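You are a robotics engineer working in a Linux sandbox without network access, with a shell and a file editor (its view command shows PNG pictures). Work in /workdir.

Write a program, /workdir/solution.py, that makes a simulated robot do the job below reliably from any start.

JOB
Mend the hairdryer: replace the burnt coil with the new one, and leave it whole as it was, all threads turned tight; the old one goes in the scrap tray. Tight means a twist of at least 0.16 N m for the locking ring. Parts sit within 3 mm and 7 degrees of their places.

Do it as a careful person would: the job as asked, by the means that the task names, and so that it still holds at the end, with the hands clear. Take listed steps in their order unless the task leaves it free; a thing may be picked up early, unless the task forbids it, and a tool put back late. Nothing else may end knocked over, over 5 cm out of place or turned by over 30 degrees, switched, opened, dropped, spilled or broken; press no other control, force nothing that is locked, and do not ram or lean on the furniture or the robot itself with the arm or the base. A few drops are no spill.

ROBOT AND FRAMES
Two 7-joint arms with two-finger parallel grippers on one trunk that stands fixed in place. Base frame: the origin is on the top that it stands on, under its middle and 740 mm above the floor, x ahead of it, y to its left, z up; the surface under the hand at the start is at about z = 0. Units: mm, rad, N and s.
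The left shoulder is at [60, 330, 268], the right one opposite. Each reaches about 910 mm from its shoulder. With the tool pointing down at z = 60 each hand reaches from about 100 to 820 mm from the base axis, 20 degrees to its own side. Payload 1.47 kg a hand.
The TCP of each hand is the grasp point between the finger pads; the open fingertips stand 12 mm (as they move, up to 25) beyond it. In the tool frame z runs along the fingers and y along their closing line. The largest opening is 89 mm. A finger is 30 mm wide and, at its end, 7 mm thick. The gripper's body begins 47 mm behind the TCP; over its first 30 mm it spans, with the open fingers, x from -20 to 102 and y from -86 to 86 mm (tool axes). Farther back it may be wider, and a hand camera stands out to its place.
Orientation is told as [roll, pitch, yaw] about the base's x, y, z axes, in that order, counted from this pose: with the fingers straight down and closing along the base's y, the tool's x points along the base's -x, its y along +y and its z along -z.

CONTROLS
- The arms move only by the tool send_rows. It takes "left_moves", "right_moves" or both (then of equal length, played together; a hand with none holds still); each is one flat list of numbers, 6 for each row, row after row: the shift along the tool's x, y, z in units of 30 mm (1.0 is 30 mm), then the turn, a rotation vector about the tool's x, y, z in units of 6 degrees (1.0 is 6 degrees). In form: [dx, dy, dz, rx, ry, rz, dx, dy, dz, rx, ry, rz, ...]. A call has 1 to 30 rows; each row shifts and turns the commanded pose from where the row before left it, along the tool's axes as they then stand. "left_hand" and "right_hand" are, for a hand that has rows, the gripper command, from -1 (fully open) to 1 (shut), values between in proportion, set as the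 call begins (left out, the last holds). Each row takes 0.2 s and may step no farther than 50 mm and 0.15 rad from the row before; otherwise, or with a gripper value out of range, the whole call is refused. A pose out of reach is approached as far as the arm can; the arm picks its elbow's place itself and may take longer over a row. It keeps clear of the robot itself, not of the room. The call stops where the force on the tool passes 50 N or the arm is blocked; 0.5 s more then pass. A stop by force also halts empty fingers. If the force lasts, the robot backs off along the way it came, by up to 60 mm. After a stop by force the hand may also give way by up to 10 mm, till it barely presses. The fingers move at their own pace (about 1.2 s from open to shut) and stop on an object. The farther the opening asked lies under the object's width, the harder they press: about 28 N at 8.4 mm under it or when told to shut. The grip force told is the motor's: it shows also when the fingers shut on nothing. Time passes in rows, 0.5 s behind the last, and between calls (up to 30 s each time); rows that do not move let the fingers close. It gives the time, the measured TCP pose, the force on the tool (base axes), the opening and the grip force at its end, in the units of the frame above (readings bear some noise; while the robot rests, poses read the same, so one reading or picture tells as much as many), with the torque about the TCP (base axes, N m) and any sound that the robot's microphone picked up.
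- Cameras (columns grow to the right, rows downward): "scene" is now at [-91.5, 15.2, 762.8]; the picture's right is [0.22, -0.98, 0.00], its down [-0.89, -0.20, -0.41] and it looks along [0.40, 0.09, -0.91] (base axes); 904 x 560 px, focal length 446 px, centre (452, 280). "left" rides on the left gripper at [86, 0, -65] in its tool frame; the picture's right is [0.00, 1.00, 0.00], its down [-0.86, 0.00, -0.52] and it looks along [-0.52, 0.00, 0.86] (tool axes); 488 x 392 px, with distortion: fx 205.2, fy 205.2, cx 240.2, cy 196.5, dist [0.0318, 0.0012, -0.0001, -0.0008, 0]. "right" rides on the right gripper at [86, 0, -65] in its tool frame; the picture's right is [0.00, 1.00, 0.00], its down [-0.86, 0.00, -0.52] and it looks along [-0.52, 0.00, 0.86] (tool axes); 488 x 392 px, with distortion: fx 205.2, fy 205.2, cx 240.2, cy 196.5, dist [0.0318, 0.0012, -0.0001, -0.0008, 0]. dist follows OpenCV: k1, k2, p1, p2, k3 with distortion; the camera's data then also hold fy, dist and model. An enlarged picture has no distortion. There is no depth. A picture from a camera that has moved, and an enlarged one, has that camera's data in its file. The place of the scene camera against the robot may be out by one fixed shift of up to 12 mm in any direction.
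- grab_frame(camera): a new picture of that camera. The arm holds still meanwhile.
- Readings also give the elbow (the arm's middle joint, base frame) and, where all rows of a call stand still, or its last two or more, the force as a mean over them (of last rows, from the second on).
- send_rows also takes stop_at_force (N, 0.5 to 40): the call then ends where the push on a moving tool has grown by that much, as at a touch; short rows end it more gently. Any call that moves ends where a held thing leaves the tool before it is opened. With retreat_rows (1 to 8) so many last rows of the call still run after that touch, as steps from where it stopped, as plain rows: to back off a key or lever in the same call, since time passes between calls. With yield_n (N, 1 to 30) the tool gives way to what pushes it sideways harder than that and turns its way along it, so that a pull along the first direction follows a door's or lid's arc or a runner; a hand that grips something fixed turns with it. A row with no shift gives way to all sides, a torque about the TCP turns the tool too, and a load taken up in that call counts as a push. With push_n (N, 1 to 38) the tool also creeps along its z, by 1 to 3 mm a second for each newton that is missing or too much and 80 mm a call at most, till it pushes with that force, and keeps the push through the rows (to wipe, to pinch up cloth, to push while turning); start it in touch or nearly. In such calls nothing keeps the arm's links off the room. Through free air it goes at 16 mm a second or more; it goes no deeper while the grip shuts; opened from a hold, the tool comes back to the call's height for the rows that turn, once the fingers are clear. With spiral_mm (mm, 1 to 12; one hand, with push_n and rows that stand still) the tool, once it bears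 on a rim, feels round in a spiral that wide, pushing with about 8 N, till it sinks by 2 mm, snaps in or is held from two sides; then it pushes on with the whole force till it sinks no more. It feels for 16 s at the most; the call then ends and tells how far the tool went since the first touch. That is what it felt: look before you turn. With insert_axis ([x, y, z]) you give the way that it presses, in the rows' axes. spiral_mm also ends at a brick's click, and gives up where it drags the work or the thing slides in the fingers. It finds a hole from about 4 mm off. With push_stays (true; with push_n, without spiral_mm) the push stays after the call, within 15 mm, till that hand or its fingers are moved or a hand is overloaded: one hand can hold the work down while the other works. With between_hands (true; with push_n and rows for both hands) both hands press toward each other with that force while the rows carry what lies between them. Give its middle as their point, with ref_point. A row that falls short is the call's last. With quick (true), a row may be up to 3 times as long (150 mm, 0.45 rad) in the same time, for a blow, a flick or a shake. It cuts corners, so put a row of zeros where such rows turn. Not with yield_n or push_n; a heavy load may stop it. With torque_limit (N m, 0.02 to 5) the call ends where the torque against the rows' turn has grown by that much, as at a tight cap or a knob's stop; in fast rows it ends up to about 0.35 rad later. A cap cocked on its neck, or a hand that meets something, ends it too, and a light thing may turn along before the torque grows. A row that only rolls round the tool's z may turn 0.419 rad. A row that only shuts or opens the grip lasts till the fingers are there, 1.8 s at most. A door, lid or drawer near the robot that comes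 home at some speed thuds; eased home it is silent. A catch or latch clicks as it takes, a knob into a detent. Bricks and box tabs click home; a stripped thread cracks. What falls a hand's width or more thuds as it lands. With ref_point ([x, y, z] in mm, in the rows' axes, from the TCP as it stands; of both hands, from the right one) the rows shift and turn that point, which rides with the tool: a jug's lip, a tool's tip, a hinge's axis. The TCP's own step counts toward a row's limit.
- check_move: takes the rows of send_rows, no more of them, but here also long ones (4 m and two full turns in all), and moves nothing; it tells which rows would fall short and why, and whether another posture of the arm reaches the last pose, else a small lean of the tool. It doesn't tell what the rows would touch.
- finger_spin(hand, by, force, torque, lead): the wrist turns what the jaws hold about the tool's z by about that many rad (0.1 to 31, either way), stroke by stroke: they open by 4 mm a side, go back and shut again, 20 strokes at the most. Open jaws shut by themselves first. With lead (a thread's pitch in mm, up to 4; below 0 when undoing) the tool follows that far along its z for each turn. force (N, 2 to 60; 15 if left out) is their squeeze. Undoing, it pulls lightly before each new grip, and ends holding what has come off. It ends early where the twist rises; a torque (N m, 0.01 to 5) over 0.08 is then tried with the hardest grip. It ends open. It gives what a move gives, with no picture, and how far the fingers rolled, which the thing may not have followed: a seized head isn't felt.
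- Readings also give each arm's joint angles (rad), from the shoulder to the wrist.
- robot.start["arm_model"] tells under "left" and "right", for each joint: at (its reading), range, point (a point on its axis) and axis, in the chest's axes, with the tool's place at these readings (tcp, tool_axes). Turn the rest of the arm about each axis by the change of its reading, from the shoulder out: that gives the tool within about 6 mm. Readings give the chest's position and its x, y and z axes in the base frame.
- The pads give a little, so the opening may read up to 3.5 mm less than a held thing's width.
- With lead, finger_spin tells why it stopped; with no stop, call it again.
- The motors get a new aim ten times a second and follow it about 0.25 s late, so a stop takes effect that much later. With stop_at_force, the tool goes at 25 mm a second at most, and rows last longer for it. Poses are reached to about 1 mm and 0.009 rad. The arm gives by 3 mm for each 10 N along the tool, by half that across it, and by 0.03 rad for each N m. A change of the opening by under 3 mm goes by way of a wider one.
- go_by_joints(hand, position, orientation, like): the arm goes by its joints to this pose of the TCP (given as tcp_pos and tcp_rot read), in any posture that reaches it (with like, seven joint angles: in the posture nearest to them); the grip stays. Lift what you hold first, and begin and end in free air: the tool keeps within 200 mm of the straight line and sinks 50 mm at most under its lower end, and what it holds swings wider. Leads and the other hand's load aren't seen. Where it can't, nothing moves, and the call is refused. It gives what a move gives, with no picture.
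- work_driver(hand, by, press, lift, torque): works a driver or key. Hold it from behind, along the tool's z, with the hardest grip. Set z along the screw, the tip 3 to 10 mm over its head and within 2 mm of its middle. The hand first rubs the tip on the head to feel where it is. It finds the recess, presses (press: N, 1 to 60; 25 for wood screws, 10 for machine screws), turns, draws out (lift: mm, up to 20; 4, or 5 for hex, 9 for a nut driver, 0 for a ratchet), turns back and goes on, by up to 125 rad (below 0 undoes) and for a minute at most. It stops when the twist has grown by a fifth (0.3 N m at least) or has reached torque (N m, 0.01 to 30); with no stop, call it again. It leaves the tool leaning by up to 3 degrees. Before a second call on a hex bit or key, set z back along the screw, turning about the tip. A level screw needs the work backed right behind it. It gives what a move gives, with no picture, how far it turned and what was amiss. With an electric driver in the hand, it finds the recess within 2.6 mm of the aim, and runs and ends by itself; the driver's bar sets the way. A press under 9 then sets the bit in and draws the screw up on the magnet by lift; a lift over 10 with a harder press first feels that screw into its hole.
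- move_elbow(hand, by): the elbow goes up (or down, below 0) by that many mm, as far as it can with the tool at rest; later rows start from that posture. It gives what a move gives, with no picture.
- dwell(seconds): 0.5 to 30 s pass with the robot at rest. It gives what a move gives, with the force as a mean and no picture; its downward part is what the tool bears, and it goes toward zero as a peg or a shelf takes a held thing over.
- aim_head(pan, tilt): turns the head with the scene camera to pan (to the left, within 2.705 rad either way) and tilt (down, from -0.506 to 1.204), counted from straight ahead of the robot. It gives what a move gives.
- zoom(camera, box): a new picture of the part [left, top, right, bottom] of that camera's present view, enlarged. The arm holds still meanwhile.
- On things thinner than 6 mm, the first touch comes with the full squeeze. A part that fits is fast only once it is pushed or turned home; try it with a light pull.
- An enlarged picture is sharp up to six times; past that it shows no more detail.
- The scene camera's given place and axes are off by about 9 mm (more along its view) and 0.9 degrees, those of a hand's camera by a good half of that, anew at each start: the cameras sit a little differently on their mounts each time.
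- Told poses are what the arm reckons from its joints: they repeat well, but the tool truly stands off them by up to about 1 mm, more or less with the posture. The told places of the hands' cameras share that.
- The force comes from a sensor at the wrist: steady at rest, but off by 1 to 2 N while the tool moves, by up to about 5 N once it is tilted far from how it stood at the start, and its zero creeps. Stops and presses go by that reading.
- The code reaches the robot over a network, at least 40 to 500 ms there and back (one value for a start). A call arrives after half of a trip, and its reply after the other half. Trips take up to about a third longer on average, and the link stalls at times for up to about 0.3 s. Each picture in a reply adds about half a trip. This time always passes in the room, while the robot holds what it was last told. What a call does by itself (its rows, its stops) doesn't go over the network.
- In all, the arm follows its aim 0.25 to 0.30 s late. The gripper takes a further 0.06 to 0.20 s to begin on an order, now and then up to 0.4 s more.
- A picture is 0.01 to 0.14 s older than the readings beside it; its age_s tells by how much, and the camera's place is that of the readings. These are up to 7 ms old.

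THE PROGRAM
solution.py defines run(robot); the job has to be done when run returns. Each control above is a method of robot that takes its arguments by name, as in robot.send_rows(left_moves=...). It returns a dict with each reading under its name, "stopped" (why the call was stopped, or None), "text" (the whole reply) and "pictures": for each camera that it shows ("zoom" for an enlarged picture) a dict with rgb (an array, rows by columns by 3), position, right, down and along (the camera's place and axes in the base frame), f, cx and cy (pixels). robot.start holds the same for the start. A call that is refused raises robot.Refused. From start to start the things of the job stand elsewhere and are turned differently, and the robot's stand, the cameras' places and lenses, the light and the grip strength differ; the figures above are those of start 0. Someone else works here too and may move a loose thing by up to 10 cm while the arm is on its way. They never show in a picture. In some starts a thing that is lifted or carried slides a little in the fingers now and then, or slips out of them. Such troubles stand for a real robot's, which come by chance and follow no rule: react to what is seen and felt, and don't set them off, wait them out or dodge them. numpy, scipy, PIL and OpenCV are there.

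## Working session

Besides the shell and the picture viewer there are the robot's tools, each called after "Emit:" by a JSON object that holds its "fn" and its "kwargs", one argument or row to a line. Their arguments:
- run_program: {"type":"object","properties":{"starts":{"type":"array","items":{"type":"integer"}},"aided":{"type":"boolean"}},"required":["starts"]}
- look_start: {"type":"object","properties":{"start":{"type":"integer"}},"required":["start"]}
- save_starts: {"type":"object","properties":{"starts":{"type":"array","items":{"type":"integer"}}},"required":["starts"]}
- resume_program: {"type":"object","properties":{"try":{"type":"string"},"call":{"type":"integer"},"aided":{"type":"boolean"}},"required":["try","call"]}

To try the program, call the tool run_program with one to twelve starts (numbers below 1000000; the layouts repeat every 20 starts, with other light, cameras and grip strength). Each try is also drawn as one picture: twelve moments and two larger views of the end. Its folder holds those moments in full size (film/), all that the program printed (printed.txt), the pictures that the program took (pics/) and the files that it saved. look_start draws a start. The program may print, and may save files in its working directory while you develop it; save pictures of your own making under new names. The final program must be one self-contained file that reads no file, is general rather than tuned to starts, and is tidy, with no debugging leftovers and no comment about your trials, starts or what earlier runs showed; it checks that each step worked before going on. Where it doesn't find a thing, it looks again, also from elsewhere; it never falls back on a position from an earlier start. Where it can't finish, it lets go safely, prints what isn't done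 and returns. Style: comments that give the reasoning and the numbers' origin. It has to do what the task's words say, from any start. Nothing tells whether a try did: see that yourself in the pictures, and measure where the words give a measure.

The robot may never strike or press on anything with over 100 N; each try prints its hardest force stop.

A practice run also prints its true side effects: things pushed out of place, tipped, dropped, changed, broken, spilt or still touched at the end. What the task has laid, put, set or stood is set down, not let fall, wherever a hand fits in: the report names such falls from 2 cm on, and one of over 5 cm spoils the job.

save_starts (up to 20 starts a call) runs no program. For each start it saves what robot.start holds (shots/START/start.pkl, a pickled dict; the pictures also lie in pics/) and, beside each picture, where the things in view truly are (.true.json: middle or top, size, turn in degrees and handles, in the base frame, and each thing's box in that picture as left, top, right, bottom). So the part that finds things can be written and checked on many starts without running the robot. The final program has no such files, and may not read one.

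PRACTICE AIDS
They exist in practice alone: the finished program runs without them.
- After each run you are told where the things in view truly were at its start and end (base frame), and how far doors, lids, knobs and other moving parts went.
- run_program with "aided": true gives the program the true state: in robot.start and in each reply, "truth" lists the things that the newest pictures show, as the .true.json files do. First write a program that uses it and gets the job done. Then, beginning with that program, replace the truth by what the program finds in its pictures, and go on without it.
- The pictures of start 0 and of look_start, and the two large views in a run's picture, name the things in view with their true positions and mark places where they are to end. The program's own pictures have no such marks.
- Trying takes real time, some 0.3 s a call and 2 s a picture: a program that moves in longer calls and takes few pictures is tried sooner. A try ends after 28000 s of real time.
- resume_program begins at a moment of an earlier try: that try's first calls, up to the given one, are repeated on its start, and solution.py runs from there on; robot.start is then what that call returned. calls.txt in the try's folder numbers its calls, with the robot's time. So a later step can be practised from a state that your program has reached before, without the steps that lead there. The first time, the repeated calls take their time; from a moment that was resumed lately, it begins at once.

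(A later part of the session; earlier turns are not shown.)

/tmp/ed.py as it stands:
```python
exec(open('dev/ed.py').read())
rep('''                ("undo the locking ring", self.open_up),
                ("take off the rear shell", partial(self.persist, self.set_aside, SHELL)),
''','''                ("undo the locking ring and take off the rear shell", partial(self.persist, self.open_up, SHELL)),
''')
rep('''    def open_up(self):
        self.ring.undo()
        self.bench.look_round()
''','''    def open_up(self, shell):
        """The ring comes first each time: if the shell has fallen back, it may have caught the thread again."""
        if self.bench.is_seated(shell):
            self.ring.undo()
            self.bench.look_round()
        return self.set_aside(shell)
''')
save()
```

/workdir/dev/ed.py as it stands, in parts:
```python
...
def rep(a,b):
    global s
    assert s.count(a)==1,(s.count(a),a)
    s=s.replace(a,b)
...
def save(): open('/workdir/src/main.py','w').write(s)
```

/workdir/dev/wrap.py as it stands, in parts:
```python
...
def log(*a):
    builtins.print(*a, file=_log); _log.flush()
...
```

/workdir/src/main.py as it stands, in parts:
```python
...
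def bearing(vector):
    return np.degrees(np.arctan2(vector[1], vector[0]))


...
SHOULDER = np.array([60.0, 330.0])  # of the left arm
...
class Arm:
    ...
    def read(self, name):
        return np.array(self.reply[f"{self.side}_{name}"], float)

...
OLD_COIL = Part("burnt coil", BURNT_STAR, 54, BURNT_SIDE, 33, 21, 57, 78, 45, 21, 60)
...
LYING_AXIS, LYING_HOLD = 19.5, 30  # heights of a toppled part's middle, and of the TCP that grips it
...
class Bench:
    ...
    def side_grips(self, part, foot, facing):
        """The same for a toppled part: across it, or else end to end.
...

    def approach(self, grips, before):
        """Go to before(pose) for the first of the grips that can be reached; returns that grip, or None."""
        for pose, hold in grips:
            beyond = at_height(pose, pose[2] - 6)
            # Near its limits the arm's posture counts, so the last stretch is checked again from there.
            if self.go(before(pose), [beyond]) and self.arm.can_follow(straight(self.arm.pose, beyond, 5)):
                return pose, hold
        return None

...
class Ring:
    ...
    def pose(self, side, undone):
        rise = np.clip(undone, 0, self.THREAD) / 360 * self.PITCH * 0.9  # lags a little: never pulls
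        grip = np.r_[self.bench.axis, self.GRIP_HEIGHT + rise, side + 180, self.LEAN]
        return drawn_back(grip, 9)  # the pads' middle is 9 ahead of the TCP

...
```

```bash
cd /workdir; sed -n 1000,1430p src/main.py
```

```text
        self.undone = 0  # degrees from tight
        self.low = self.high = None  # the sides, seen from the axis, between which the hand swings

    @property
    def side(self):
        return self.arm.pose[3] - 180

    def pose(self, side, undone):
        rise = np.clip(undone, 0, self.THREAD) / 360 * self.PITCH * 0.9  # lags a little: never pulls
        grip = np.r_[self.bench.axis, self.GRIP_HEIGHT + rise, side + 180, self.LEAN]
        return drawn_back(grip, 9)  # the pads' middle is 9 ahead of the TCP

    def arc(self, start, end, holding=False, step=7.0):
        sides = np.linspace(start, end, max(int(np.ceil(abs(end - start) / step)), 1) + 1)[1:]
        return [self.pose(side, self.undone + holding * (side - start)) for side in sides]

    def over_dryer(self, side):
        return np.r_[self.bench.axis, SHELL.seat + SHELL.top + CLOSE, side + 180, 0]

    def take_stance(self):
        """Choose the arc for the strokes and put the open jaws round the ring."""
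        bench, arm = self.bench, self.arm
        runs = [[]]
        # Within 65 degrees of the side opposite the handle the fingers keep off handle and switch.
        for side in wrap(bench.handle + 180) + np.arange(-65, 66, 5):
            pose = self.pose(side, 0)
            if room([pose, drawn_back(pose, 60)], hand_balls(self.WIDTH + 14), bench.loose_things()) > CLEARANCE:
                runs[-1].append(side)
            else:
                runs.append([])
        sides = max(runs, key=len)
        arm.set_gap(self.WIDTH + 14)
        for high in sides[:5:-2]:
            self.low, self.high = max(sides[0], high - 90), high
            middle = (self.low + high) / 2
            grip = self.pose(middle, self.undone)
            # The elbow may settle otherwise in the real strokes, so the check goes 8 degrees farther.
            strokes = self.arc(middle, high + 8, step=15) + self.arc(high + 8, self.low, step=15)
            if arm.can_follow([drawn_back(grip, 130), grip] + strokes):
                bench.travel(self.over_dryer(middle))
                if (arm.move(drawn_back(grip, 130)) or arm.move(drawn_back(grip, 40))
                        or arm.move(grip, step=5, stop_at_force=10)):
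                    raise Trouble("something is in the way to the ring")
                return
        raise Trouble("there is no room to turn the ring")

    def swing(self, end, holding=False, step=7.0, **options):
        """Swing to that side. Where the arm's reach ends first, the arc is cut short for good."""
        start = self.side
        stop = self.arm.follow(self.arc(start, end, holding, step), loaded=holding, **options)
        self.undone += holding * (self.side - start)
        if stop != OUT_OF_REACH:
            return stop
        self.low, self.high = (self.low, self.side - 8) if end > start else (self.side + 8, self.high)
        if self.high - self.low < 20:
            raise Trouble("the arm cannot swing round the ring")
        return None

    def open_and_swing(self, side):
        if self.arm.gap_asked < self.WIDTH:
            self.arm.set_gap(self.WIDTH + 12)
        if self.swing(side):
            raise Trouble("the open hand meets something beside the ring")

    def close(self, squeeze=6):
        """6 mm under the width gives about 17 N: the fingers slip before they could harm the thread."""
        self.arm.set_gap(self.WIDTH - squeeze)
        if abs(self.arm.gap - self.WIDTH + 1.5) > 2.5:
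            raise Trouble("the jaws do not get hold of the ring")

    def leave(self):
        arm = self.arm
        self.open_and_swing((self.low + self.high) / 2)
        clear = self.over_dryer(self.side) + [0, 0, 20, 0, 0]
        if arm.move(drawn_back(arm.pose, 130), step=25) or arm.move(clear):
            raise Trouble("the hand cannot get away from the ring")

    def is_free(self):
        """Pull the gripped ring up by 3 mm. On its thread it stays and the arm gives instead."""
        arm = self.arm
        pose, height, force = arm.pose, arm.position[2], arm.read("wrist_force")[2]
        arm.move(pose + [0, 0, 3, 0, 0], loaded=True)
        if arm.position[2] - height > 1.5 and force - arm.read("wrist_force")[2] < 3.5:
            return True  # let go, it settles on the thread's start by itself
        arm.move(pose, loaded=True, stop_at_force=15)
        return False

    def turn_out(self):
        while self.undone < self.THREAD + 720:
            self.open_and_swing(self.low)
            self.close()
            stop = self.swing(self.high, holding=True)
            if stop:
                raise Trouble(f"the ring does not turn: {stop}")
            if self.undone >= self.THREAD and self.is_free():
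                self.undone = self.THREAD
                return
        raise Trouble("the ring does not come off")

    def twist(self):
        """The torque on the hand about the dryer's axis."""
        (x, y), force = (self.arm.position[:2] - self.bench.axis) / 1000, self.arm.read("wrist_force")
        return self.arm.read("ft_torque")[2] + x * force[1] - y * force[0]

    def twist_home(self):
        """Creep on by single degrees and read the twist at rest; returns it once the ring is tight.
        A stop by torque comes late and jerks the hand back, so it cannot serve as the last word."""
        self.open_and_swing((self.low + self.high) / 2 + 15)
        zero = self.twist()
        self.close(7)
        for _ in range(30):
            self.swing(self.side - 1, holding=True)
            if self.twist() - zero > self.TIGHT:
                return self.twist() - zero
        return None

    def turn_in(self):
        while self.undone > -360:
            self.open_and_swing(self.high)
            self.close()
            step = 7.0 if self.undone > self.high - self.low + 60 else 3.0  # slowly toward the end
            twist = self.swing(self.low, True, step, torque_limit=0.3) and self.twist_home()
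            if twist:
                return twist
        return None

    def undo(self):
        self.take_stance()
        self.turn_out()
        self.leave()

    def do_up(self):
        self.take_stance()
        for _ in range(2):
            twist = self.turn_in()
            if twist and self.undone < 120:  # 1 mm of travel; if it is fast any earlier, the thread has crossed
                self.leave()
                return twist
            if twist:
                self.turn_out()
        raise Trouble("the ring does not run home on its thread")


# ---------------------------------------------------------------------------------------- the job

class Job:
    def __init__(self, robot):
        self.bench = Bench(robot)
        self.arm = self.bench.arm
        self.ring = Ring(self.bench)
        self.turned = defaultdict(float)  # each part's turn against its way in the dryer
        self.old_facing = 0  # how the burnt coil's plates stood
        self.taken_yaw = None  # the hand's yaw when it took the held part

    def steps(self):
        return [("look over the bench", self.bench.survey),
                ("undo the locking ring and take off the rear shell", partial(self.persist, self.open_up, SHELL)),
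                ("take out fan, motor and heat shield", partial(self.persist, self.set_aside, STACK)),
                ("put the burnt coil in the scrap tray", partial(self.persist, self.scrap, OLD_COIL)),
                ("fit the new coil", partial(self.persist, self.fit, NEW_COIL)),
                ("put back heat shield, motor and fan", partial(self.persist, self.fit, STACK)),
                ("put on the rear shell", partial(self.persist, self.fit, SHELL)),
                ("tighten the locking ring", self.close_up)]

    def open_up(self, shell):
        """The ring comes first each time: if the shell has fallen back, it may have caught the thread again."""
        if self.bench.is_seated(shell):
            self.ring.undo()
            self.bench.look_round()
        return self.set_aside(shell)

    def close_up(self):
        bench = self.bench
        bench.look_round()
        twist = self.ring.do_up()
        if not (bench.look_for(SHELL, bench.feet[SHELL], 20) and bench.is_seated(SHELL)):
            raise Trouble("the rear shell does not sit right under the ring")
        print(f"The locking ring took a twist of {twist:.2f} N m.")
        bench.travel(LOOKOUT)

    def persist(self, work, whole):
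        """Work on, each time from where things were last seen, till nothing is left to do."""
        task = work
        for _ in range(24):
            try:
                if task(whole):
                    return
                task = work
            except Mishap as mishap:
                print(f"Once more: {mishap}.")
                task = self.recover
        raise Trouble(f"the {whole.name} cannot be brought to its place")

    def set_aside(self, whole):
        bench = self.bench
        for part in reversed(bench.parts_of(whole)):
            if bench.in_dryer(part):
                self.carry(bench.find([part], [bench.feet[part]]), bench.free_spots(part))
                return False
        return True

    def fit(self, whole):
        bench = self.bench
        base = bench.axis
        for part in bench.parts_of(whole):
            if not bench.is_seated(part):
                self.carry(bench.find([part], [bench.feet[part]]), [np.r_[base, part.seat]])
                return False
            base = bench.feet[part][:2]  # each has some play, and the next has to meet it where it is
        return True

    def scrap(self, coil):
        """The tray may be moved at any time, so only a fresh look at both counts as success."""
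        bench = self.bench
        bench.find_tray(bench.tray[0])
        bench.find([coil], [bench.feet[coil]])
        if bench.in_tray(bench.feet[coil]):
            return True
        self.carry(coil, bench.tray_spots())
        return False

    def carry(self, part, places):
        """Take the part from where it was just seen to one of the places, and see that it stands there.
        A slanting grip only serves to get it into the open, where it can be taken from above."""
        bench = self.bench
        upright = part not in bench.toppled
        self.take(part, *(self.line_up(part) if upright else self.line_up_toppled(part)))
        direct = bench.hold.lean == 0 and (upright or part is OLD_COIL)
        foot = self.put(places if direct else bench.free_spots(part))
        if direct and upright and not bench.look_for(part, foot, 20):
            raise Mishap(f"the {part.name} does not stand as it was put")

    def line_up(self, part):
        """Bring the open hand before the part and look once more; returns the pose and hold to take it."""
        bench, foot = self.bench, self.bench.feet[part]
        self.arm.set_gap(part.width + 24)
        grip = bench.approach(bench.grips(part, foot, [Hold(part.width, part.hold, lean) for lean in LEANS]),
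                              lambda pose: drawn_back(pose, part.top - part.hold + CLOSE))
        if grip is None:
            raise Trouble(f"the {part.name} is out of reach")
        if not bench.look_for(part, foot, 20):
            raise Mishap(f"the {part.name} is no longer where it was")
        return np.r_[bench.feet[part][:2], grip[0][2:]], grip[1]

    def line_up_toppled(self, part):
        bench = self.bench
        grips = bench.side_grips(part, bench.feet[part], bench.facing[part])
        grip = bench.approach(grips, partial(drawn_back, length=70))
        if grip is None:
            raise Trouble(f"the {part.name} lies where the hand cannot take it")
        self.arm.set_gap(grip[1].width + 16)
        return grip

    def take(self, part, grip, hold):
        bench, arm = self.bench, self.arm
        opening, before = arm.gap_asked, drawn_back(grip, np.linalg.norm(arm.pose[:3] - grip[:3]) - 8)
        blocked = arm.move(before) or arm.move(grip, step=5, stop_at_force=5)
        if not blocked:
            arm.set_gap(hold.width - 11)  # the full squeeze
        if blocked or abs(arm.gap - hold.width) > 2.5:
            arm.set_gap(opening)
            arm.move(before, step=15)
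            bench.failed_grips.append(grip)
            raise Mishap(f"the jaws did not get hold of the {part.name}")
        inside = bench.in_dryer(part)
        if part is OLD_COIL and inside:
            self.old_facing = bench.facing[part]
        if part is NEW_COIL:
            self.turned[part] = bench.facing[part] - self.old_facing
        bench.held, bench.hold, self.taken_yaw = part, hold, grip[3]
        clear = at_height(grip, inside * bench.dryer_height() + part.depth)
        if grip[4] and not arm.can_follow(straight(grip, clear, 5)):
            clear = before  # close to the robot's body, only the way that the hand came is open
        stop = arm.move(clear, step=5, stop_at_force=12)
        bench.check_hold()
        if stop:
            self.lower_and_open()
            raise Mishap(f"the {part.name} caught on its way up")

    def put(self, places):
        """Set the held part down at the first of these places that can be reached; returns that place."""
        bench, arm = self.bench, self.arm
        part, hold = bench.held, bench.hold
        for foot in places:
            inside = foot[2] == part.seat
            over = (bench.dryer_height() if inside else foot[2]) + part.depth + 3
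            best_yaw = self.taken_yaw - inside * self.turned[part]  # as it was, and no needless turning
            if part is not OLD_COIL and hold.height == LYING_HOLD:
                facing = bearing(SHOULDER - foot[:2])  # it is still to be stood up, and that is easiest this way
                best_yaw = self.taken_yaw - bench.facing[part] + facing
                if all(later.height == LYING_HOLD for _, later in bench.side_grips(part, foot, facing)[:3]):
                    continue
            grip = bench.approach(bench.grips(part, foot, [hold], best_yaw), partial(at_height, z=over))
            if grip is not None:
                break
        else:
            raise Trouble(f"there is no place in reach for the {part.name}")
        pose = grip[0]
        if not self.lower(part, pose, inside):
            if not inside:
                bench.bystanders.append(post(foot, 25, 60))
            self.put(bench.free_spots(part))
            raise Mishap(f"the {part.name} met something on its way down")
        if part in (STACK, FANLESS) and not self.has_shield(foot):
            raise Mishap("the heat shield has slid out from under the motor")
        arm.set_gap(hold.width + 24)
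        bench.held, bench.feet[part] = None, foot
        self.turned[part] += pose[3] - self.taken_yaw
        arm.move(np.r_[foot[:2], foot[2] + part.top + CLOSE, pose[3], 0], step=15)
        return foot

    def lower(self, part, pose, inside):
        """Go down till the part bears on something; returns whether that is where it should."""
        arm = self.arm
        for feels_left in range(3 * inside, -1, -1):
            arm.move(at_height(arm.pose, pose[2] - 4), step=3, stop_at_force=4)
            self.bench.check_hold()
            # It may have slid in the fingers. On the table, whatever could be in the way is 30 high or more.
            if arm.position[2] < pose[2] + (part.snag if inside else max(part.snag, 26)):
                return True
            if feels_left:
                arm.feel_for_hole(6, 4)
        return False

    def has_shield(self, foot):
        """The shield stops the hand over the table, and in the dryer it hides the coil's copper."""
        if foot[2] != STACK.seat:
            return self.arm.position[2] > foot[2] + STACK.hold - 2.5
        side = np.r_[foot[:2] - STACK.radius * heading(self.arm.pose[3]), RIM + 14]  # toward the camera
        return np.percentile(redness(self.bench.picture("left").plan(side, 4, 0.5)[0]), 75) < 0.2

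    def lower_and_open(self):
        """Set down what the jaws hold on whatever is under it, and draw the hand off."""
        arm = self.arm
        arm.move(at_height(arm.pose, 25), step=3, stop_at_force=4)  # there the fingertips reach the table
        arm.set_gap(min(arm.gap + 24, FULL_GAP))
        self.bench.held = None
        arm.move(drawn_back(arm.pose, 70), step=15)

    def recover(self, whole):
        """After a mishap, find every piece again and empty the hand."""
        bench, arm = self.bench, self.arm
        likely = [np.r_[arm.pose[:2], 0]]
        likely += [foot for foot in map(bench.feet.pop, bench.parts_of(whole)) if foot[2] <= TRAY_FLOOR]
        seat = [np.r_[bench.axis, whole.seat]]
        caught = self.caught()
        missing = tuple(piece for piece in pieces(whole) if piece not in pieces(caught))
        try:
            while missing:
                part = bench.find(starting(missing), seat + likely)
                missing, seat = missing[len(pieces(part)):], []
        finally:
            if caught and arm.is_gripping:
                any(bench.hover(spot, caught.top + NEAR) for spot in bench.free_spots(caught))
                bench.feet[caught] = np.r_[arm.pose[:2], 0]
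                self.lower_and_open()
        for part in {STACK, FANLESS} & set(bench.parts_of(whole)):
            self.square_up(part)

    def caught(self):
        """The upper piece of the stack that has stayed in the jaws, if any. All else is let down."""
        bench, arm = self.bench, self.arm
        part, bench.held = bench.held, None
        if part and arm.is_gripping:
            if part in GROUPS:
                only_fan = FAN in pieces(part) and arm.gap < FAN.width + 1
                return FAN if only_fan else starting(pieces(part)[1:])[0]
            self.lower_and_open()
        return None

    def square_up(self, part):
        """After a fall the motor may sit cocked in the shield's mouth. With the palm on its shaft, closing
        the jaws from one side after another works it home; the palm then sinks 3 mm lower."""
        bench, arm = self.bench, self.arm
        foot = np.r_[bench.axis, part.seat] if bench.in_dryer(part) else bench.feet[part]
        for twist in (135, 225, 165, 255, 105, 195) * 2:
            arm.set_gap(part.width + 24)
            grips = bench.grips(part, foot, [Hold(part.width, PALM_ON_STACK, 0)],
                                bearing(foot[:2] - SHOULDER) + twist)
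            grip = bench.approach(grips, partial(at_height, z=foot[2] + part.top + CLOSE))
            if grip is None:
                return
            arm.move(drawn_back(grip[0], -4), step=3, stop_at_force=5)
            if not 1.5 < arm.position[2] - grip[0][2] < 12:
                return
            arm.set_gap(part.width - 8)
        arm.set_gap(part.width + 24)

    def let_go(self):
        """Leave nothing in the hand and the hand clear, however far the job has come."""
        bench, arm = self.bench, self.arm
        if bench.held:
            try:
                self.put(bench.free_spots(bench.held))
            except Trouble:
                if bench.held:
                    self.lower_and_open()
        arm.set_gap(min(arm.gap + 14, FULL_GAP))
        if arm.pose[2] < 200:
            arm.move(drawn_back(arm.pose, 130), step=10, stop_at_force=15)


def run(robot):
    job = Job(robot)
    steps = job.steps()
    try:
        while steps:
            steps[0][1]()
            steps.pop(0)
        print("The hairdryer is mended, and the burnt coil is in the scrap tray.")
    except (Trouble, robot.Refused) as trouble:
        print(f"Stopped: {trouble}.")
        print("Not done: " + "; ".join(name for name, _ in steps) + ".")
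        try:
            job.let_go()
        except (Trouble, robot.Refused) as further:
            print(f"The hand could not be drawn clear: {further}.")
```

```bash
cd /workdir; grep -n "truth" runs/056_start91/log.txt | grep -i "fan" | tail -4 | cut -c1-600; ls runs/056_start91 runs/056_start91/film; cat dev/build.sh; cat dev/t8.py
```

```text
583:        truth fan wheel [350.0, 243.0, 138.0] [38.0, 37.0, 15.0] yaw 10.0 tilt 0 [130.0, 145.0]
595:        truth fan motor [350.0, 243.0, 123.0] [41.0, 41.0, 46.0] yaw -53.0 tilt 0 [100.0, 146.0]
603:        truth fan motor [350.0, 243.0, 123.0] [41.0, 41.0, 46.0] yaw -53.0 tilt 0 [100.0, 146.0]
678:        truth fan motor [350.0, 243.0, 123.0] [41.0, 41.0, 46.0] yaw -53.0 tilt 0 [100.0, 146.0]
runs/056_start91:
calls.txt
film
film.png
log.txt
pics
printed.txt
solution.py

runs/056_start91/film:
00_298s.png
01_319s.png
02_335s.png
03_373s.png
04_420s.png
05_468s.png
06_494s.png
07_552s.png
08_600s.png
09_668s.png
10_704s.png
11_755s.png
#!/bin/bash
cd /workdir; cat src/main.py dev/wrap.py "$@" > solution.py; python3 -m py_compile solution.py


# ---- test: let the carried stack fall on purpose somewhere on its way, and see the program recover
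class Dropper:
    """Opens the jaws for a moment once the held part has gone a given distance."""
    def __init__(s, r):
        s._r = r; s.start = r.start; s.Refused = r.Refused; s.job = None; s.left = None; s.wide = 3; s.lifted = False
    def __getattr__(s, name): return getattr(s._r, name)
    def send_rows(s, **kw):
        if s.left is not None and s.job.bench.held and 'left_hand' not in kw and 'push_n' not in kw:
            m = kw['left_moves']; pos, axes = s.job.arm.aim
            for k in range(0, len(m), 6):
                pos = pos + axes @ m[k:k + 3] * 30; axes = axes @ rotation(np.radians(np.array(m[k + 3:k + 6]) * 6))
                s.left -= np.linalg.norm(m[k:k + 3]) * 30
                if s.left < 0:
                    s.left = None
                    r = s._r.send_rows(**{**kw, 'left_moves': m[:k + 6]})
                    if r['stopped']: return r
                    arm = s.job.arm
                    log('TEST drop', s.job.bench.held.name, 'at', pos.round(), 'wide', s.wide)
                    s._r.send_rows(left_moves=[0.] * 6, left_hand=1 - 2 * (arm.gap + s.wide) / 89)
                    r = s._r.send_rows(left_moves=[0.] * 6, left_hand=1 - 2 * arm.gap_asked / 89)
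                    log('TEST   gap', r['left_finger_gap'])
                    return s._r.send_rows(**{**kw, 'left_moves': m[k + 6:]}) if m[k + 6:] else r
        return s._r.send_rows(**kw)
def _state(robot, names=('heat shield', 'fan motor', 'fan wheel')):
    T = {t['name']: t for c in ('scene', 'left') for t in robot._r._r.grab_frame(camera=c).get('truth', [])}
    return ' '.join(f"{k[-6:]}{[round(v) for v in T[k]['centre']]}t{T[k]['tilt']}" for k in names if k in T)
def _test(robot):
    job = robot.job = Job(robot); bench, arm = job.bench, job.arm
    for name, step in job.steps()[:6]: step()
    rng = np.random.default_rng(int(robot.start['pictures']['scene']['rgb'].sum()) % 9973)
    recover = job.recover
    def told(whole):
        log('TEST   fell', _state(robot)); recover(whole)
        log('TEST   found', [(p.name, bench.feet[p].round().tolist(), p in bench.toppled) for p in bench.parts_of(whole)], _state(robot))
    job.recover = told
    for k in range(ROUNDS):
        work = job.fit if k % 2 == 0 else job.set_aside
        if work == job.set_aside:
            for p in bench.parts_of(STACK): del bench.feet[p]
            bench.feet[STACK] = np.r_[bench.axis, 49]
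        whole = STACK in bench.feet
        robot.left = rng.uniform(15, 330) if whole else None; robot.wide = rng.choice(WIDE)
        log('TEST', k, work.__name__, robot.left)
        t = arm.reply['clock']
        try: job.persist(work, STACK)
        finally: log('TEST   ->', round(arm.reply['clock'] - t), 's', _state(robot))
ROUNDS, WIDE = 5, [3]
def run(robot):
    try: _test(Dropper(Spy(robot)))
    except Exception:
        log(traceback.format_exc()); builtins.print(traceback.format_exc()[-150:])
```

```bash
cd /workdir; cat dev/ed.py; cp src/main.py dev/main_v56.py; cat dev/t1.py; cat dev/t12.py | head -40
```

```text
s=open('/workdir/src/main.py').read()
def rep(a,b):
    global s
    assert s.count(a)==1,(s.count(a),a)
    s=s.replace(a,b)
def cut(a,b,new):
    global s
    assert s.count(a)==1,(s.count(a),a)
    i=s.index(a); j=s.index(b,i)
    s=s[:i]+new+s[j:]
def save(): open('/workdir/src/main.py','w').write(s)


# ---- test: topple the new coil on purpose, then let the program stand it up
def _test(robot):
    job = Job(robot); bench, arm = job.bench, job.arm
    bench.survey()
    rng = np.random.default_rng(int(robot.start['pictures']['scene']['rgb'].sum()) % 9973)
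    def state():
        T = {t['name']: t for c in ('scene', 'left') for t in robot._r.grab_frame(camera=c).get('truth', [])}
        return [(T[k]['centre'], T[k]['tilt']) for k in ('coil',) if k in T]
    for k in range(3):
        def grab(part):
            bench.find([part], [bench.feet[part]])
            if part in bench.toppled: return job.carry(part, [])
            job.take(part, *job.line_up(part)); return True
        job.persist(grab, NEW_COIL)
        for _ in range(200):
            spot = np.r_[bench.axis + rng.uniform(90, 260) * heading(rng.uniform(0, 360)), 0]
            pose = np.r_[spot[:2], 85, bearing(spot[:2] - SHOULDER) + 180 + rng.uniform(-150, 150), -52]
            if apart(spot, SHOULDER) > 180 and bench.is_vacant(spot, NEW_COIL, 70) and bench.table.is_bare(spot, 40) and room([pose], hand_balls(57), bench.obstacles()) > 15 and bench.go(pose): break
        arm.move(at_height(pose, 50), step=3, stop_at_force=4)
        arm.set_gap(60); arm.move(np.r_[pose[:2], 120, pose[3], 0]); t = arm.reply['clock']
        log('TEST dropped at', pose.round(), state())
        def attempt(part):
            bench.find([part], [bench.feet[part]])
            if part not in bench.toppled: return True
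            log('TEST   lies', bench.feet[part].round(), bench.facing[part], state())
            job.carry(part, []); log('TEST   hold', bench.hold)
        job.recover(NEW_COIL)
        job.persist(attempt, NEW_COIL)
        log('TEST stands', bench.feet[NEW_COIL].round(), state(), round(arm.reply['clock'] - t), 's')
def print(*a): log('PRINT', *a)
def run(robot):
    try: _test(Spy(robot))
    except Exception as e:
        log(traceback.format_exc()); log('TEST FAILED', e)


# ---- test: fan off first, then shield and motor fall on their way
def _test(robot):
    job = robot.job = Job(robot); bench, arm = job.bench, job.arm
    for name, step in job.steps()[:2]: step()
    rng = np.random.default_rng(int(robot.start['pictures']['scene']['rgb'].sum()) % 9973 + SEED)
    recover = job.recover
    def told(whole):
        log('TEST   fell', _state(robot)); recover(whole)
        log('TEST   found', [(p.name, bench.feet[p].round().tolist(), p in bench.toppled) for p in bench.parts_of(whole)], _state(robot))
    job.recover = told
    for k in range(ROUNDS):
        for p in bench.parts_of(STACK): del bench.feet[p]
        bench.feet[FANLESS], bench.feet[FAN] = np.r_[bench.axis, 49], np.r_[bench.axis, 130]
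        job.carry(bench.find([FAN], [bench.feet[FAN]]), bench.free_spots(FAN))
        t = arm.reply['clock']
        try:
            early = rng.random() < 0.5
            robot.wide = 4
            robot.left = rng.uniform(50, 260) if early else None
            log('TEST', k, 'out', robot.left); job.persist(job.set_aside, STACK)
            robot.left = None if early else rng.uniform(25, 220)
            log('TEST', k, 'in', robot.left); job.persist(job.fit, STACK)
        finally: log('TEST   ->', round(arm.reply['clock'] - t), 's', _state(robot))
ROUNDS, SEED = 2, 0
def print(*a): log('PRINT', *a)
def run(robot):
    try: _test(Dropper(Spy(robot)))
    except Exception as e:
        log(traceback.format_exc()); log('TEST FAILED', e)
```

```bash
cd /workdir; cat > /tmp/e.py <<'EOF'
exec(open('/workdir/dev/ed.py').read())
rep('''            best_yaw = self.taken_yaw - inside * self.turned[part]  # as it was, and no needless turning
            if part is not OLD_COIL and hold.height == LYING_HOLD:
                facing = bearing(SHOULDER - foot[:2])  # it is still to be stood up, and that is easiest this way
                best_yaw = self.taken_yaw - bench.facing[part] + facing
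                if all(later.height == LYING_HOLD for _, later in bench.side_grips(part, foot, facing)[:3]):
                    continue
            grip = bench.approach(bench.grips(part, foot, [hold], best_yaw), partial(at_height, z=over))
''','''            if part is not OLD_COIL and hold.height == LYING_HOLD:
                grips = bench.laying_grips(foot, self.taken_yaw - bench.facing[part])
            else:  # into the dryer turned as it was, and elsewhere with no needless turning
                grips = bench.grips(part, foot, [hold], self.taken_yaw - inside * self.turned[part])
            grip = bench.approach(grips, partial(at_height, z=over))
''')
rep('''    def approach(self, grips, before):
''','''    def laying_grips(self, foot, turn):
        """Poses that lay the held part down so that the next grip can stand it up, which is easiest
        with its foot toward the shoulder. `turn` is the hand's yaw against the way to that foot."""
        grips = self.grips(self.held, foot, [self.hold], bearing(SHOULDER - foot[:2]) + turn)
        return [(pose, hold) for pose, hold in grips[:3]
                if any(later.height != LYING_HOLD for _, later in self.side_grips(self.held, foot, pose[3] - turn)[:3])]

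    def approach(self, grips, before):
''')
save()
EOF
python3 /tmp/e.py; awk 'length>115{print FILENAME": "FNR": "length}' src/main.py
```

```text
src/main.py: 923: 120
```

```bash
cd /workdir; cat > /tmp/e.py <<'EOF'
exec(open('/workdir/dev/ed.py').read())
rep('''        grips = self.grips(self.held, foot, [self.hold], bearing(SHOULDER - foot[:2]) + turn)
        return [(pose, hold) for pose, hold in grips[:3]
                if any(later.height != LYING_HOLD for _, later in self.side_grips(self.held, foot, pose[3] - turn)[:3])]
''','''        def can_be_righted(facing):
            return any(hold.height != LYING_HOLD for _, hold in self.side_grips(self.held, foot, facing)[:3])

        grips = self.grips(self.held, foot, [self.hold], bearing(SHOULDER - foot[:2]) + turn)
        return [(pose, hold) for pose, hold in grips[:3] if can_be_righted(pose[3] - turn)]
''')
save()
EOF
python3 /tmp/e.py; awk 'length>115{print FILENAME": "FNR": "length}' src/main.py; bash dev/build.sh dev/t1.py
```

```text
(no output)
```

Emit:
{"fn": "run_program", "kwargs": {
  "starts": [200,201,205,210,213,217],
  "aided": true
}}

```text
start 200: the program ran to its end; ended at 287 s after 230 calls; force stops 0; side effects: none; picture: runs/057_start200/film.png
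truly, at the start (base frame, mm): coil middle [162.0, 265.0, 27.0], turned -152.0 degrees; rear shell middle [315.0, 279.0, 114.0], turned -135.0 degrees; locking ring middle [315.0, 279.0, 74.0], turned -135.0 degrees; scrap top [150.0, 32.0, 4.0], turned 53.0 degrees; leaflet middle [438.0, -40.0, 133.0], turned -127.0 degrees; jam pot middle [350.0, 583.0, 18.0], turned -149.0 degrees; scrap tray middle [150.0, 32.0, 15.0], turned 53.0 degrees
truly, at the end (base frame, mm): coil middle [337.0, 395.0, 27.0], turned -16.0 degrees; rear shell middle [315.0, 279.0, 114.0], turned -135.0 degrees; locking ring middle [315.0, 279.0, 74.0], turned -135.0 degrees; scrap top [150.0, 32.0, 4.0], turned 53.0 degrees; jam pot middle [350.0, 583.0, 18.0], turned -149.0 degrees; scrap tray middle [150.0, 32.0, 15.0], turned 53.0 degrees; leaflet middle [438.0, -40.0, 133.0], turned -127.0 degrees

start 201: the program ran to its end; ended at 286 s after 246 calls; force stops 0; side effects: none; picture: runs/057_start201/film.png
truly, at the start (base frame, mm): coil middle [91.0, 150.0, 27.0], turned -108.0 degrees; rear shell middle [350.0, 173.0, 114.0], turned -135.0 degrees; locking ring middle [350.0, 173.0, 74.0], turned -135.0 degrees; scrap top [235.0, -58.0, 4.0], turned -25.0 degrees; leaflet middle [562.0, -34.0, 133.0], turned -135.0 degrees; jam pot middle [385.0, 477.0, 18.0], turned -149.0 degrees; scrap tray middle [235.0, -58.0, 15.0], turned -25.0 degrees
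truly, at the end (base frame, mm): coil middle [420.0, 264.0, 27.0], turned 138.0 degrees; rear shell middle [350.0, 173.0, 114.0], turned -135.0 degrees; locking ring middle [350.0, 173.0, 74.0], turned -135.0 degrees; scrap top [235.0, -58.0, 4.0], turned -25.0 degrees; jam pot middle [385.0, 477.0, 18.0], turned -149.0 degrees; leaflet middle [562.0, -34.0, 133.0], turned -135.0 degrees; scrap tray middle [235.0, -58.0, 15.0], turned -25.0 degrees

start 205: the program ran to its end; ended at 341 s after 285 calls; force stops 0; side effects: none; picture: runs/057_start205/film.png
truly, at the start (base frame, mm): coil middle [169.0, 255.0, 27.0], turned 132.0 degrees; rear shell middle [350.0, 173.0, 114.0], turned -135.0 degrees; locking ring middle [350.0, 173.0, 74.0], turned -135.0 degrees; scrap top [131.0, -145.0, 4.0], turned -135.0 degrees; jam pot middle [385.0, 477.0, 18.0], turned -149.0 degrees; leaflet middle [581.0, 79.0, 133.0], turned -142.0 degrees
truly, at the end (base frame, mm): coil middle [421.0, 268.0, 27.0], turned 92.0 degrees; rear shell middle [350.0, 173.0, 114.0], turned -135.0 degrees; locking ring middle [350.0, 173.0, 74.0], turned -135.0 degrees; scrap top [131.0, -145.0, 4.0], turned -135.0 degrees; leaflet middle [581.0, 79.0, 133.0], turned -142.0 degrees; jam pot middle [385.0, 477.0, 18.0], turned -149.0 degrees

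start 210: the program ran to its end; ended at 368 s after 266 calls; force stops 0; side effects: none; picture: runs/057_start210/film.png
truly, at the start (base frame, mm): coil middle [183.0, 216.0, 27.0], turned 111.0 degrees; rear shell middle [279.0, 173.0, 114.0], turned -135.0 degrees; locking ring middle [279.0, 173.0, 74.0], turned -135.0 degrees; scrap top [60.0, -145.0, 4.0], turned -135.0 degrees; leaflet middle [507.0, 84.0, 133.0], turned -124.0 degrees; jam pot middle [315.0, 477.0, 18.0], turned -148.0 degrees
truly, at the end (base frame, mm): coil middle [324.0, 280.0, 27.0], turned -117.0 degrees; rear shell middle [279.0, 173.0, 114.0], turned -135.0 degrees; locking ring middle [279.0, 173.0, 74.0], turned -135.0 degrees; scrap top [60.0, -145.0, 4.0], turned -135.0 degrees; jam pot middle [315.0, 477.0, 18.0], turned -148.0 degrees; leaflet middle [507.0, 84.0, 133.0], turned -124.0 degrees

start 213: the program ran to its end; ended at 320 s after 261 calls; force stops 0; side effects: none; picture: runs/057_start213/film.png
truly, at the start (base frame, mm): coil middle [152.0, 260.0, 27.0], turned -101.0 degrees; rear shell middle [279.0, 173.0, 114.0], turned -135.0 degrees; locking ring middle [279.0, 173.0, 74.0], turned -135.0 degrees; scrap top [60.0, -145.0, 4.0], turned -135.0 degrees; leaflet middle [541.0, 58.0, 133.0], turned -131.0 degrees; jam pot middle [315.0, 477.0, 18.0], turned -149.0 degrees
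truly, at the end (base frame, mm): coil middle [323.0, 280.0, 27.0], turned -35.0 degrees; rear shell middle [279.0, 173.0, 114.0], turned -135.0 degrees; locking ring middle [279.0, 173.0, 74.0], turned -135.0 degrees; scrap top [60.0, -145.0, 4.0], turned -135.0 degrees; jam pot middle [315.0, 477.0, 18.0], turned -149.0 degrees; leaflet middle [541.0, 58.0, 133.0], turned -131.0 degrees

start 217: the program ran to its end; ended at 264 s after 249 calls; force stops 0; side effects: none; picture: runs/057_start217/film.png
truly, at the start (base frame, mm): coil middle [26.0, 135.0, 27.0], turned 143.0 degrees; rear shell middle [279.0, 173.0, 114.0], turned -135.0 degrees; locking ring middle [279.0, 173.0, 74.0], turned -135.0 degrees; scrap top [60.0, -145.0, 4.0], turned -135.0 degrees; leaflet middle [538.0, 17.0, 133.0], turned -136.0 degrees; jam pot middle [315.0, 477.0, 18.0], turned -149.0 degrees
truly, at the end (base frame, mm): coil middle [323.0, 283.0, 27.0], turned -50.0 degrees; rear shell middle [279.0, 173.0, 114.0], turned -135.0 degrees; locking ring middle [279.0, 173.0, 74.0], turned -135.0 degrees; scrap top [60.0, -145.0, 4.0], turned -135.0 degrees; jam pot middle [315.0, 477.0, 18.0], turned -149.0 degrees; leaflet middle [538.0, 17.0, 133.0], turned -136.0 degrees
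```

```bash
cd /workdir; grep "^TEST\|^PRINT" runs/057_*/log.txt | cut -c10-200
```

```text
start200/log.txt:TEST dropped at [334. 438.  85.  59. -52.] [([315.0, 405.0, 19.0], 95)]
start200/log.txt:TEST   lies [316. 405.   0.] 240 [([315.0, 405.0, 19.0], 95)]
start200/log.txt:TEST   hold Hold(width=33.0, height=38, lean=-48)
start200/log.txt:TEST stands [346. 392.   0.] [([345.0, 392.0, 27.0], 0)] 58 s
start200/log.txt:TEST dropped at [366. 157.  85.  48. -52.] [([362.0, 147.0, 19.0], 95)]
start200/log.txt:TEST   lies [362. 145.   0.] 222 [([362.0, 147.0, 19.0], 95)]
start200/log.txt:TEST   hold Hold(width=33.0, height=38, lean=35)
start200/log.txt:TEST stands [339. 397.   0.] [([339.0, 397.0, 27.0], 0)] 55 s
start200/log.txt:TEST dropped at [440. 458.  85. 175. -52.] [([453.0, 469.0, 19.0], 95)]
start200/log.txt:TEST   lies [455. 468.   0.] -6 [([453.0, 469.0, 19.0], 95)]
start200/log.txt:TEST   hold Hold(width=33.0, height=38, lean=35)
start200/log.txt:TEST stands [337. 395.   0.] [([337.0, 395.0, 27.0], 0)] 51 s
start201/log.txt:TEST dropped at [320. 373.  85. 317. -52.] [([308.0, 384.0, 19.0], 95)]
start201/log.txt:TEST   lies [308. 385.   0.] 135 [([308.0, 384.0, 19.0], 95)]
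start201/log.txt:PRINT Once more: the new coil slipped from the fingers.
start201/log.txt:TEST stands [412. 344.   0.] [([412.0, 343.0, 27.0], 0)] 50 s
start201/log.txt:PRINT Once more: the new coil slipped from the fingers.
start201/log.txt:PRINT Once more: a piece fell from the fingers.
start201/log.txt:TEST dropped at [570. 220.  85. 163. -52.] [([596.0, 211.0, 19.0], 95)]
start201/log.txt:TEST   lies [597. 211.   0.] 342 [([596.0, 211.0, 19.0], 95)]
start201/log.txt:TEST   hold Hold(width=33.0, height=45, lean=35)
start201/log.txt:TEST stands [413. 275.   0.] [([413.0, 275.0, 27.0], 0)] 44 s
start201/log.txt:TEST dropped at [385. 315.  85.  39. -52.] [([379.0, 301.0, 19.0], 95)]
start201/log.txt:TEST   lies [379. 302.   0.] 219 [([379.0, 301.0, 19.0], 95)]
start201/log.txt:TEST   hold Hold(width=33.0, height=38, lean=-48)
start201/log.txt:TEST stands [420. 264.   0.] [([420.0, 264.0, 27.0], 0)] 57 s
start205/log.txt:TEST dropped at [307. 264.  85.  89. -52.] [([304.0, 250.0, 19.0], 95)]
start205/log.txt:TEST   lies [306. 250.   0.] 264 [([304.0, 250.0, 19.0], 95)]
start205/log.txt:TEST   hold Hold(width=33.0, height=38, lean=35)
start205/log.txt:TEST stands [413. 272.   0.] [([412.0, 272.0, 27.0], 0)] 54 s
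start205/log.txt:TEST dropped at [329. 281.  85. 145. -52.] [([343.0, 273.0, 19.0], 95)]
start205/log.txt:TEST   lies [345. 272.   0.] 321 [([343.0, 273.0, 19.0], 95)]
start205/log.txt:TEST   hold Hold(width=54, height=30, lean=0)
start205/log.txt:TEST   lies [418. 272.   0.] 186 [([418.0, 273.0, 18.0], 95)]
start205/log.txt:TEST   hold Hold(width=33.0, height=38, lean=-48)
start205/log.txt:TEST stands [422. 269.   0.] [([421.0, 269.0, 27.0], 0)] 85 s
start205/log.txt:TEST dropped at [291. 281.  85. 131. -52.] [([296.0, 272.0, 19.0], 95)]
start205/log.txt:TEST   lies [298. 271.   0.] 309 [([296.0, 272.0, 19.0], 95)]
start205/log.txt:TEST   hold Hold(width=54, height=30, lean=0)
start205/log.txt:TEST   lies [418. 272.   0.] 186 [([418.0, 273.0, 18.0], 95)]
start205/log.txt:TEST   hold Hold(width=33.0, height=38, lean=-48)
start205/log.txt:TEST stands [421. 268.   0.] [([421.0, 268.0, 27.0], 0)] 89 s
start210/log.txt:TEST dropped at [415. 333.  85. 169. -52.] [([424.0, 288.0, 19.0], 95)]
start210/log.txt:TEST   lies [425. 286.   0.] 339 [([424.0, 288.0, 19.0], 95)]
start210/log.txt:TEST   hold Hold(width=54, height=30, lean=0)
start210/log.txt:TEST   lies [331. 281.   0.] 198 [([330.0, 281.0, 19.0], 95)]
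start210/log.txt:TEST   hold Hold(width=33.0, height=38, lean=-48)
start210/log.txt:TEST stands [328. 276.   0.] [([329.0, 276.0, 27.0], 0)] 93 s
start210/log.txt:TEST dropped at [399. 282.  85. 185. -52.] [([413.0, 278.0, 19.0], 95)]
start210/log.txt:TEST   lies [413. 278.   0.] 6 [([413.0, 278.0, 19.0], 95)]
start210/log.txt:TEST   hold Hold(width=33.0, height=30, lean=0)
start210/log.txt:TEST   lies [355. 297.   0.] 111 [([355.0, 298.0, 18.0], 95)]
start210/log.txt:TEST   hold Hold(width=33.0, height=38, lean=-48)
start210/log.txt:TEST stands [332. 276.   0.] [([332.0, 276.0, 27.0], 0)] 93 s
start210/log.txt:TEST dropped at [395. 333.  85.  72. -52.] [([396.0, 321.0, 19.0], 95)]
start210/log.txt:TEST   lies [396. 320.   0.] 249 [([396.0, 321.0, 19.0], 95)]
start210/log.txt:TEST   hold Hold(width=33.0, height=38, lean=35)
start210/log.txt:TEST stands [324. 280.   0.] [([324.0, 280.0, 27.0], 0)] 58 s
start213/log.txt:PRINT Once more: the jaws did not get hold of the new coil.
start213/log.txt:TEST dropped at [440. 200.  85. 100. -52.] [([444.0, 179.0, 19.0], 95)]
start213/log.txt:TEST   lies [445. 177.   0.] 279 [([444.0, 179.0, 19.0], 95)]
start213/log.txt:TEST   hold Hold(width=33.0, height=38, lean=35)
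start213/log.txt:TEST stands [329. 280.   0.] [([328.0, 280.0, 27.0], 0)] 54 s
start213/log.txt:TEST dropped at [306. 311.  85. 128. -52.] [([314.0, 304.0, 19.0], 95)]
start213/log.txt:TEST   lies [316. 302.   0.] 303 [([314.0, 304.0, 19.0], 95)]
start213/log.txt:TEST   hold Hold(width=33.0, height=38, lean=35)
start213/log.txt:TEST stands [325. 281.   0.] [([324.0, 282.0, 27.0], 0)] 53 s
start213/log.txt:TEST dropped at [289. 284.  85.  85. -52.] [([287.0, 271.0, 19.0], 95)]
start213/log.txt:TEST   lies [289. 271.   0.] 261 [([287.0, 271.0, 19.0], 95)]
start213/log.txt:TEST   hold Hold(width=33.0, height=38, lean=35)
start213/log.txt:TEST stands [324. 280.   0.] [([323.0, 280.0, 27.0], 0)] 58 s
start217/log.txt:TEST dropped at [438. 326.  85.  80. -52.] [([439.0, 315.0, 19.0], 95)]
start217/log.txt:TEST   lies [440. 316.   0.] 255 [([439.0, 315.0, 19.0], 95)]
start217/log.txt:TEST   hold Hold(width=33.0, height=38, lean=35)
start217/log.txt:TEST stands [326. 281.   0.] [([325.0, 281.0, 27.0], 0)] 52 s
start217/log.txt:TEST dropped at [268. 281.  85. 114. -52.] [([274.0, 273.0, 19.0], 95)]
start217/log.txt:TEST   lies [276. 271.   0.] 294 [([274.0, 273.0, 19.0], 95)]
start217/log.txt:TEST   hold Hold(width=33.0, height=45, lean=35)
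start217/log.txt:TEST stands [327. 282.   0.] [([326.0, 282.0, 27.0], 0)] 52 s
start217/log.txt:TEST dropped at [496. 249.  85. 171. -52.] [([509.0, 247.0, 19.0], 95)]
start217/log.txt:TEST   lies [512. 247.   0.] 351 [([509.0, 247.0, 19.0], 95)]
start217/log.txt:TEST   hold Hold(width=33.0, height=45, lean=35)
start217/log.txt:TEST stands [324. 282.   0.] [([323.0, 283.0, 27.0], 0)] 42 s
```

```bash
cd /workdir; grep -n "did not get hold" runs/057_start213/log.txt; grep -v "check \| zoom " runs/057_start213/log.txt | grep -B32 -A12 "did not get hold" | cut -c1-220; sed -i 's/job.steps()\[:6\]/job.steps()[:5]/' dev/t8.py; cat >> dev/t8.py <<'EOF'
def print(*a): log('PRINT', *a)
EOF
bash dev/build.sh dev/t8.py
```

```text
80:PRINT Once more: the jaws did not get hold of the new coil.
[20] head_looks/travel/go n=13  t=32.8 [370.5 400.6 349.7] [  -0.1   -0.2 -135.1] F [-0.2, 0.0, 0.0] T [0.0, -0.03, -0.01] gap 88.8 0.1  
[21] survey/look_round/head_looks n=0 {'pan': 0.22, 'tilt': 1.15} t=34.0 [370.5 400.1 349.8] [  -0.2   -0.1 -135.2] F [-0.2, -0.4, -0.2] T [0.05, -0.02, -0.01] gap 88.8 0.1  
[22] grab_frame look_round/head_looks/picture {'camera': 'scene'}
        truth coil [152.0, 260.0, 27.0] [41.0, 41.0, 54.0] yaw -101.0 tilt 0 [0.0, 54.0]
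        truth rear shell [279.0, 173.0, 114.0] [54.0, 54.0, 78.0] yaw -135.0 tilt 0 [75.0, 153.0]
        truth locking ring [279.0, 173.0, 74.0] [62.0, 62.0, 17.0] yaw -135.0 tilt 0 [65.0, 82.0]
       match other 0.80 [475.97 126.73   0.  ] 318
        truth coil [152.0, 260.0, 27.0] [41.0, 41.0, 54.0] yaw -101.0 tilt 0 [0.0, 54.0]
        truth rear shell [279.0, 173.0, 114.0] [54.0, 54.0, 78.0] yaw -135.0 tilt 0 [75.0, 153.0]
        truth locking ring [279.0, 173.0, 74.0] [62.0, 62.0, 17.0] yaw -135.0 tilt 0 [65.0, 82.0]
       match STAR 0.09 [334.   455.02  54.  ] 40
        truth coil [152.0, 260.0, 27.0] [41.0, 41.0, 54.0] yaw -101.0 tilt 0 [0.0, 54.0]
        truth rear shell [279.0, 173.0, 114.0] [54.0, 54.0, 78.0] yaw -135.0 tilt 0 [75.0, 153.0]
        truth locking ring [279.0, 173.0, 74.0] [62.0, 62.0, 17.0] yaw -135.0 tilt 0 [65.0, 82.0]
       match STAR 0.70 [154.72 261.01  54.  ] 20
[26] find/hover/go n=18  t=39.7 [252.  190.5 193.5] [ -0.2   0.  143.9] F [-0.1, 0.0, -0.4] T [0.0, -0.01, 0.0] gap 88.8 0.1  
        truth coil [152.0, 260.0, 27.0] [41.0, 41.0, 54.0] yaw -101.0 tilt 0 [0.0, 54.0]
        truth rear shell [279.0, 173.0, 114.0] [54.0, 54.0, 78.0] yaw -135.0 tilt 0 [75.0, 153.0]
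        truth locking ring [279.0, 173.0, 74.0] [62.0, 62.0, 17.0] yaw -135.0 tilt 0 [65.0, 82.0]
        truth scrap tray [60.0, -145.0, 15.0] [130.0, 110.0, 30.0] yaw -135.0 tilt 0 [0.0, 30.0]
       match STAR 0.73 [153.76 258.85  54.  ] 20
[28] grab/line_up/set_gap n=1 {'left_hand': -0.28} t=41.8 [252.  190.6 193.9] [ -0.2   0.1 143.9] F [-0.1, -0.2, -0.1] T [0.03, -0.01, 0.0] gap 56.9 0.1  
[30] line_up/approach/go n=9  t=44.6 [169.1 256.6  96.3] [  0.1 -21.1 172.6] F [-0.7, 0.0, 0.0] T [0.01, -0.09, 0.01] gap 56.9 0.0  
        truth coil [152.0, 260.0, 27.0] [41.0, 41.0, 54.0] yaw -101.0 tilt 0 [0.0, 54.0]
        truth rear shell [279.0, 173.0, 114.0] [54.0, 54.0, 78.0] yaw -135.0 tilt 0 [75.0, 153.0]
        truth locking ring [279.0, 173.0, 74.0] [62.0, 62.0, 17.0] yaw -135.0 tilt 0 [65.0, 82.0]
        truth scrap tray [60.0, -145.0, 15.0] [130.0, 110.0, 30.0] yaw -135.0 tilt 0 [0.0, 30.0]
       match STAR 0.65 [152.22 259.68  54.  ] 20
[33] _test/grab/take n=1  t=46.1 [165.2 258.1  89.7] [  0.1 -21.  172.5] F [-0.6, -0.3, 0.3] T [0.03, -0.1, -0.01] gap 56.9 0.1  
[34] _test/grab/take n=8 {'stop_at_force': 5} t=48.5 [153.9 259.8  61. ] [  0.1 -20.9 172.5] F [-0.7, -0.3, 0.2] T [0.04, -0.11, -0.01] gap 56.9 0.1  left hand out of reach, approached as far as the arm can: row 8 (row 8
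[35] grab/take/set_gap n=1 {'left_hand': -0.28} t=49.4 [154.  259.8  61.1] [  0.2 -20.9 172.5] F [-0.7, -0.1, 0.2] T [0.01, -0.1, 0.0] gap 56.9 0.0  
[36] _test/grab/take n=3  t=50.7 [164.6 258.3  90.5] [ -0.3 -21.  173.2] F [-0.5, 0.1, 0.1] T [-0.01, -0.07, 0.0] gap 56.9 0.0  
PRINT Once more: the jaws did not get hold of the new coil.
[38] find/hover/go n=12  t=54.1 [329.2 137.8 145.5] [  0.    0.1 144.6] F [-0.2, 0.1, 0.0] T [-0.01, -0.02, 0.0] gap 56.9 0.0  
        truth coil [152.0, 260.0, 27.0] [41.0, 41.0, 54.0] yaw -101.0 tilt 0 [0.0, 54.0]
        truth rear shell [279.0, 173.0, 114.0] [54.0, 54.0, 78.0] yaw -135.0 tilt 0 [75.0, 153.0]
        truth locking ring [279.0, 173.0, 74.0] [62.0, 62.0, 17.0] yaw -135.0 tilt 0 [65.0, 82.0]
        truth scrap tray [60.0, -145.0, 15.0] [130.0, 110.0, 30.0] yaw -135.0 tilt 0 [0.0, 30.0]
       match STAR 0.05 [276.75 176.9   99.  ] 20
[41] find/hover/go n=6  t=56.8 [263.7 190.7 193.9] [ -0.1   0.  145.7] F [-0.2, -0.3, 0.0] T [0.05, -0.03, 0.0] gap 56.9 0.0  
        truth coil [152.0, 260.0, 27.0] [41.0, 41.0, 54.0] yaw -101.0 tilt 0 [0.0, 54.0]
        truth rear shell [279.0, 173.0, 114.0] [54.0, 54.0, 78.0] yaw -135.0 tilt 0 [75.0, 153.0]
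        truth locking ring [279.0, 173.0, 74.0] [62.0, 62.0, 17.0] yaw -135.0 tilt 0 [65.0, 82.0]
        truth scrap tray [60.0, -145.0, 15.0] [130.0, 110.0, 30.0] yaw -135.0 tilt 0 [0.0, 30.0]
       match STAR 0.73 [153.71 258.6   54.  ] 20
```

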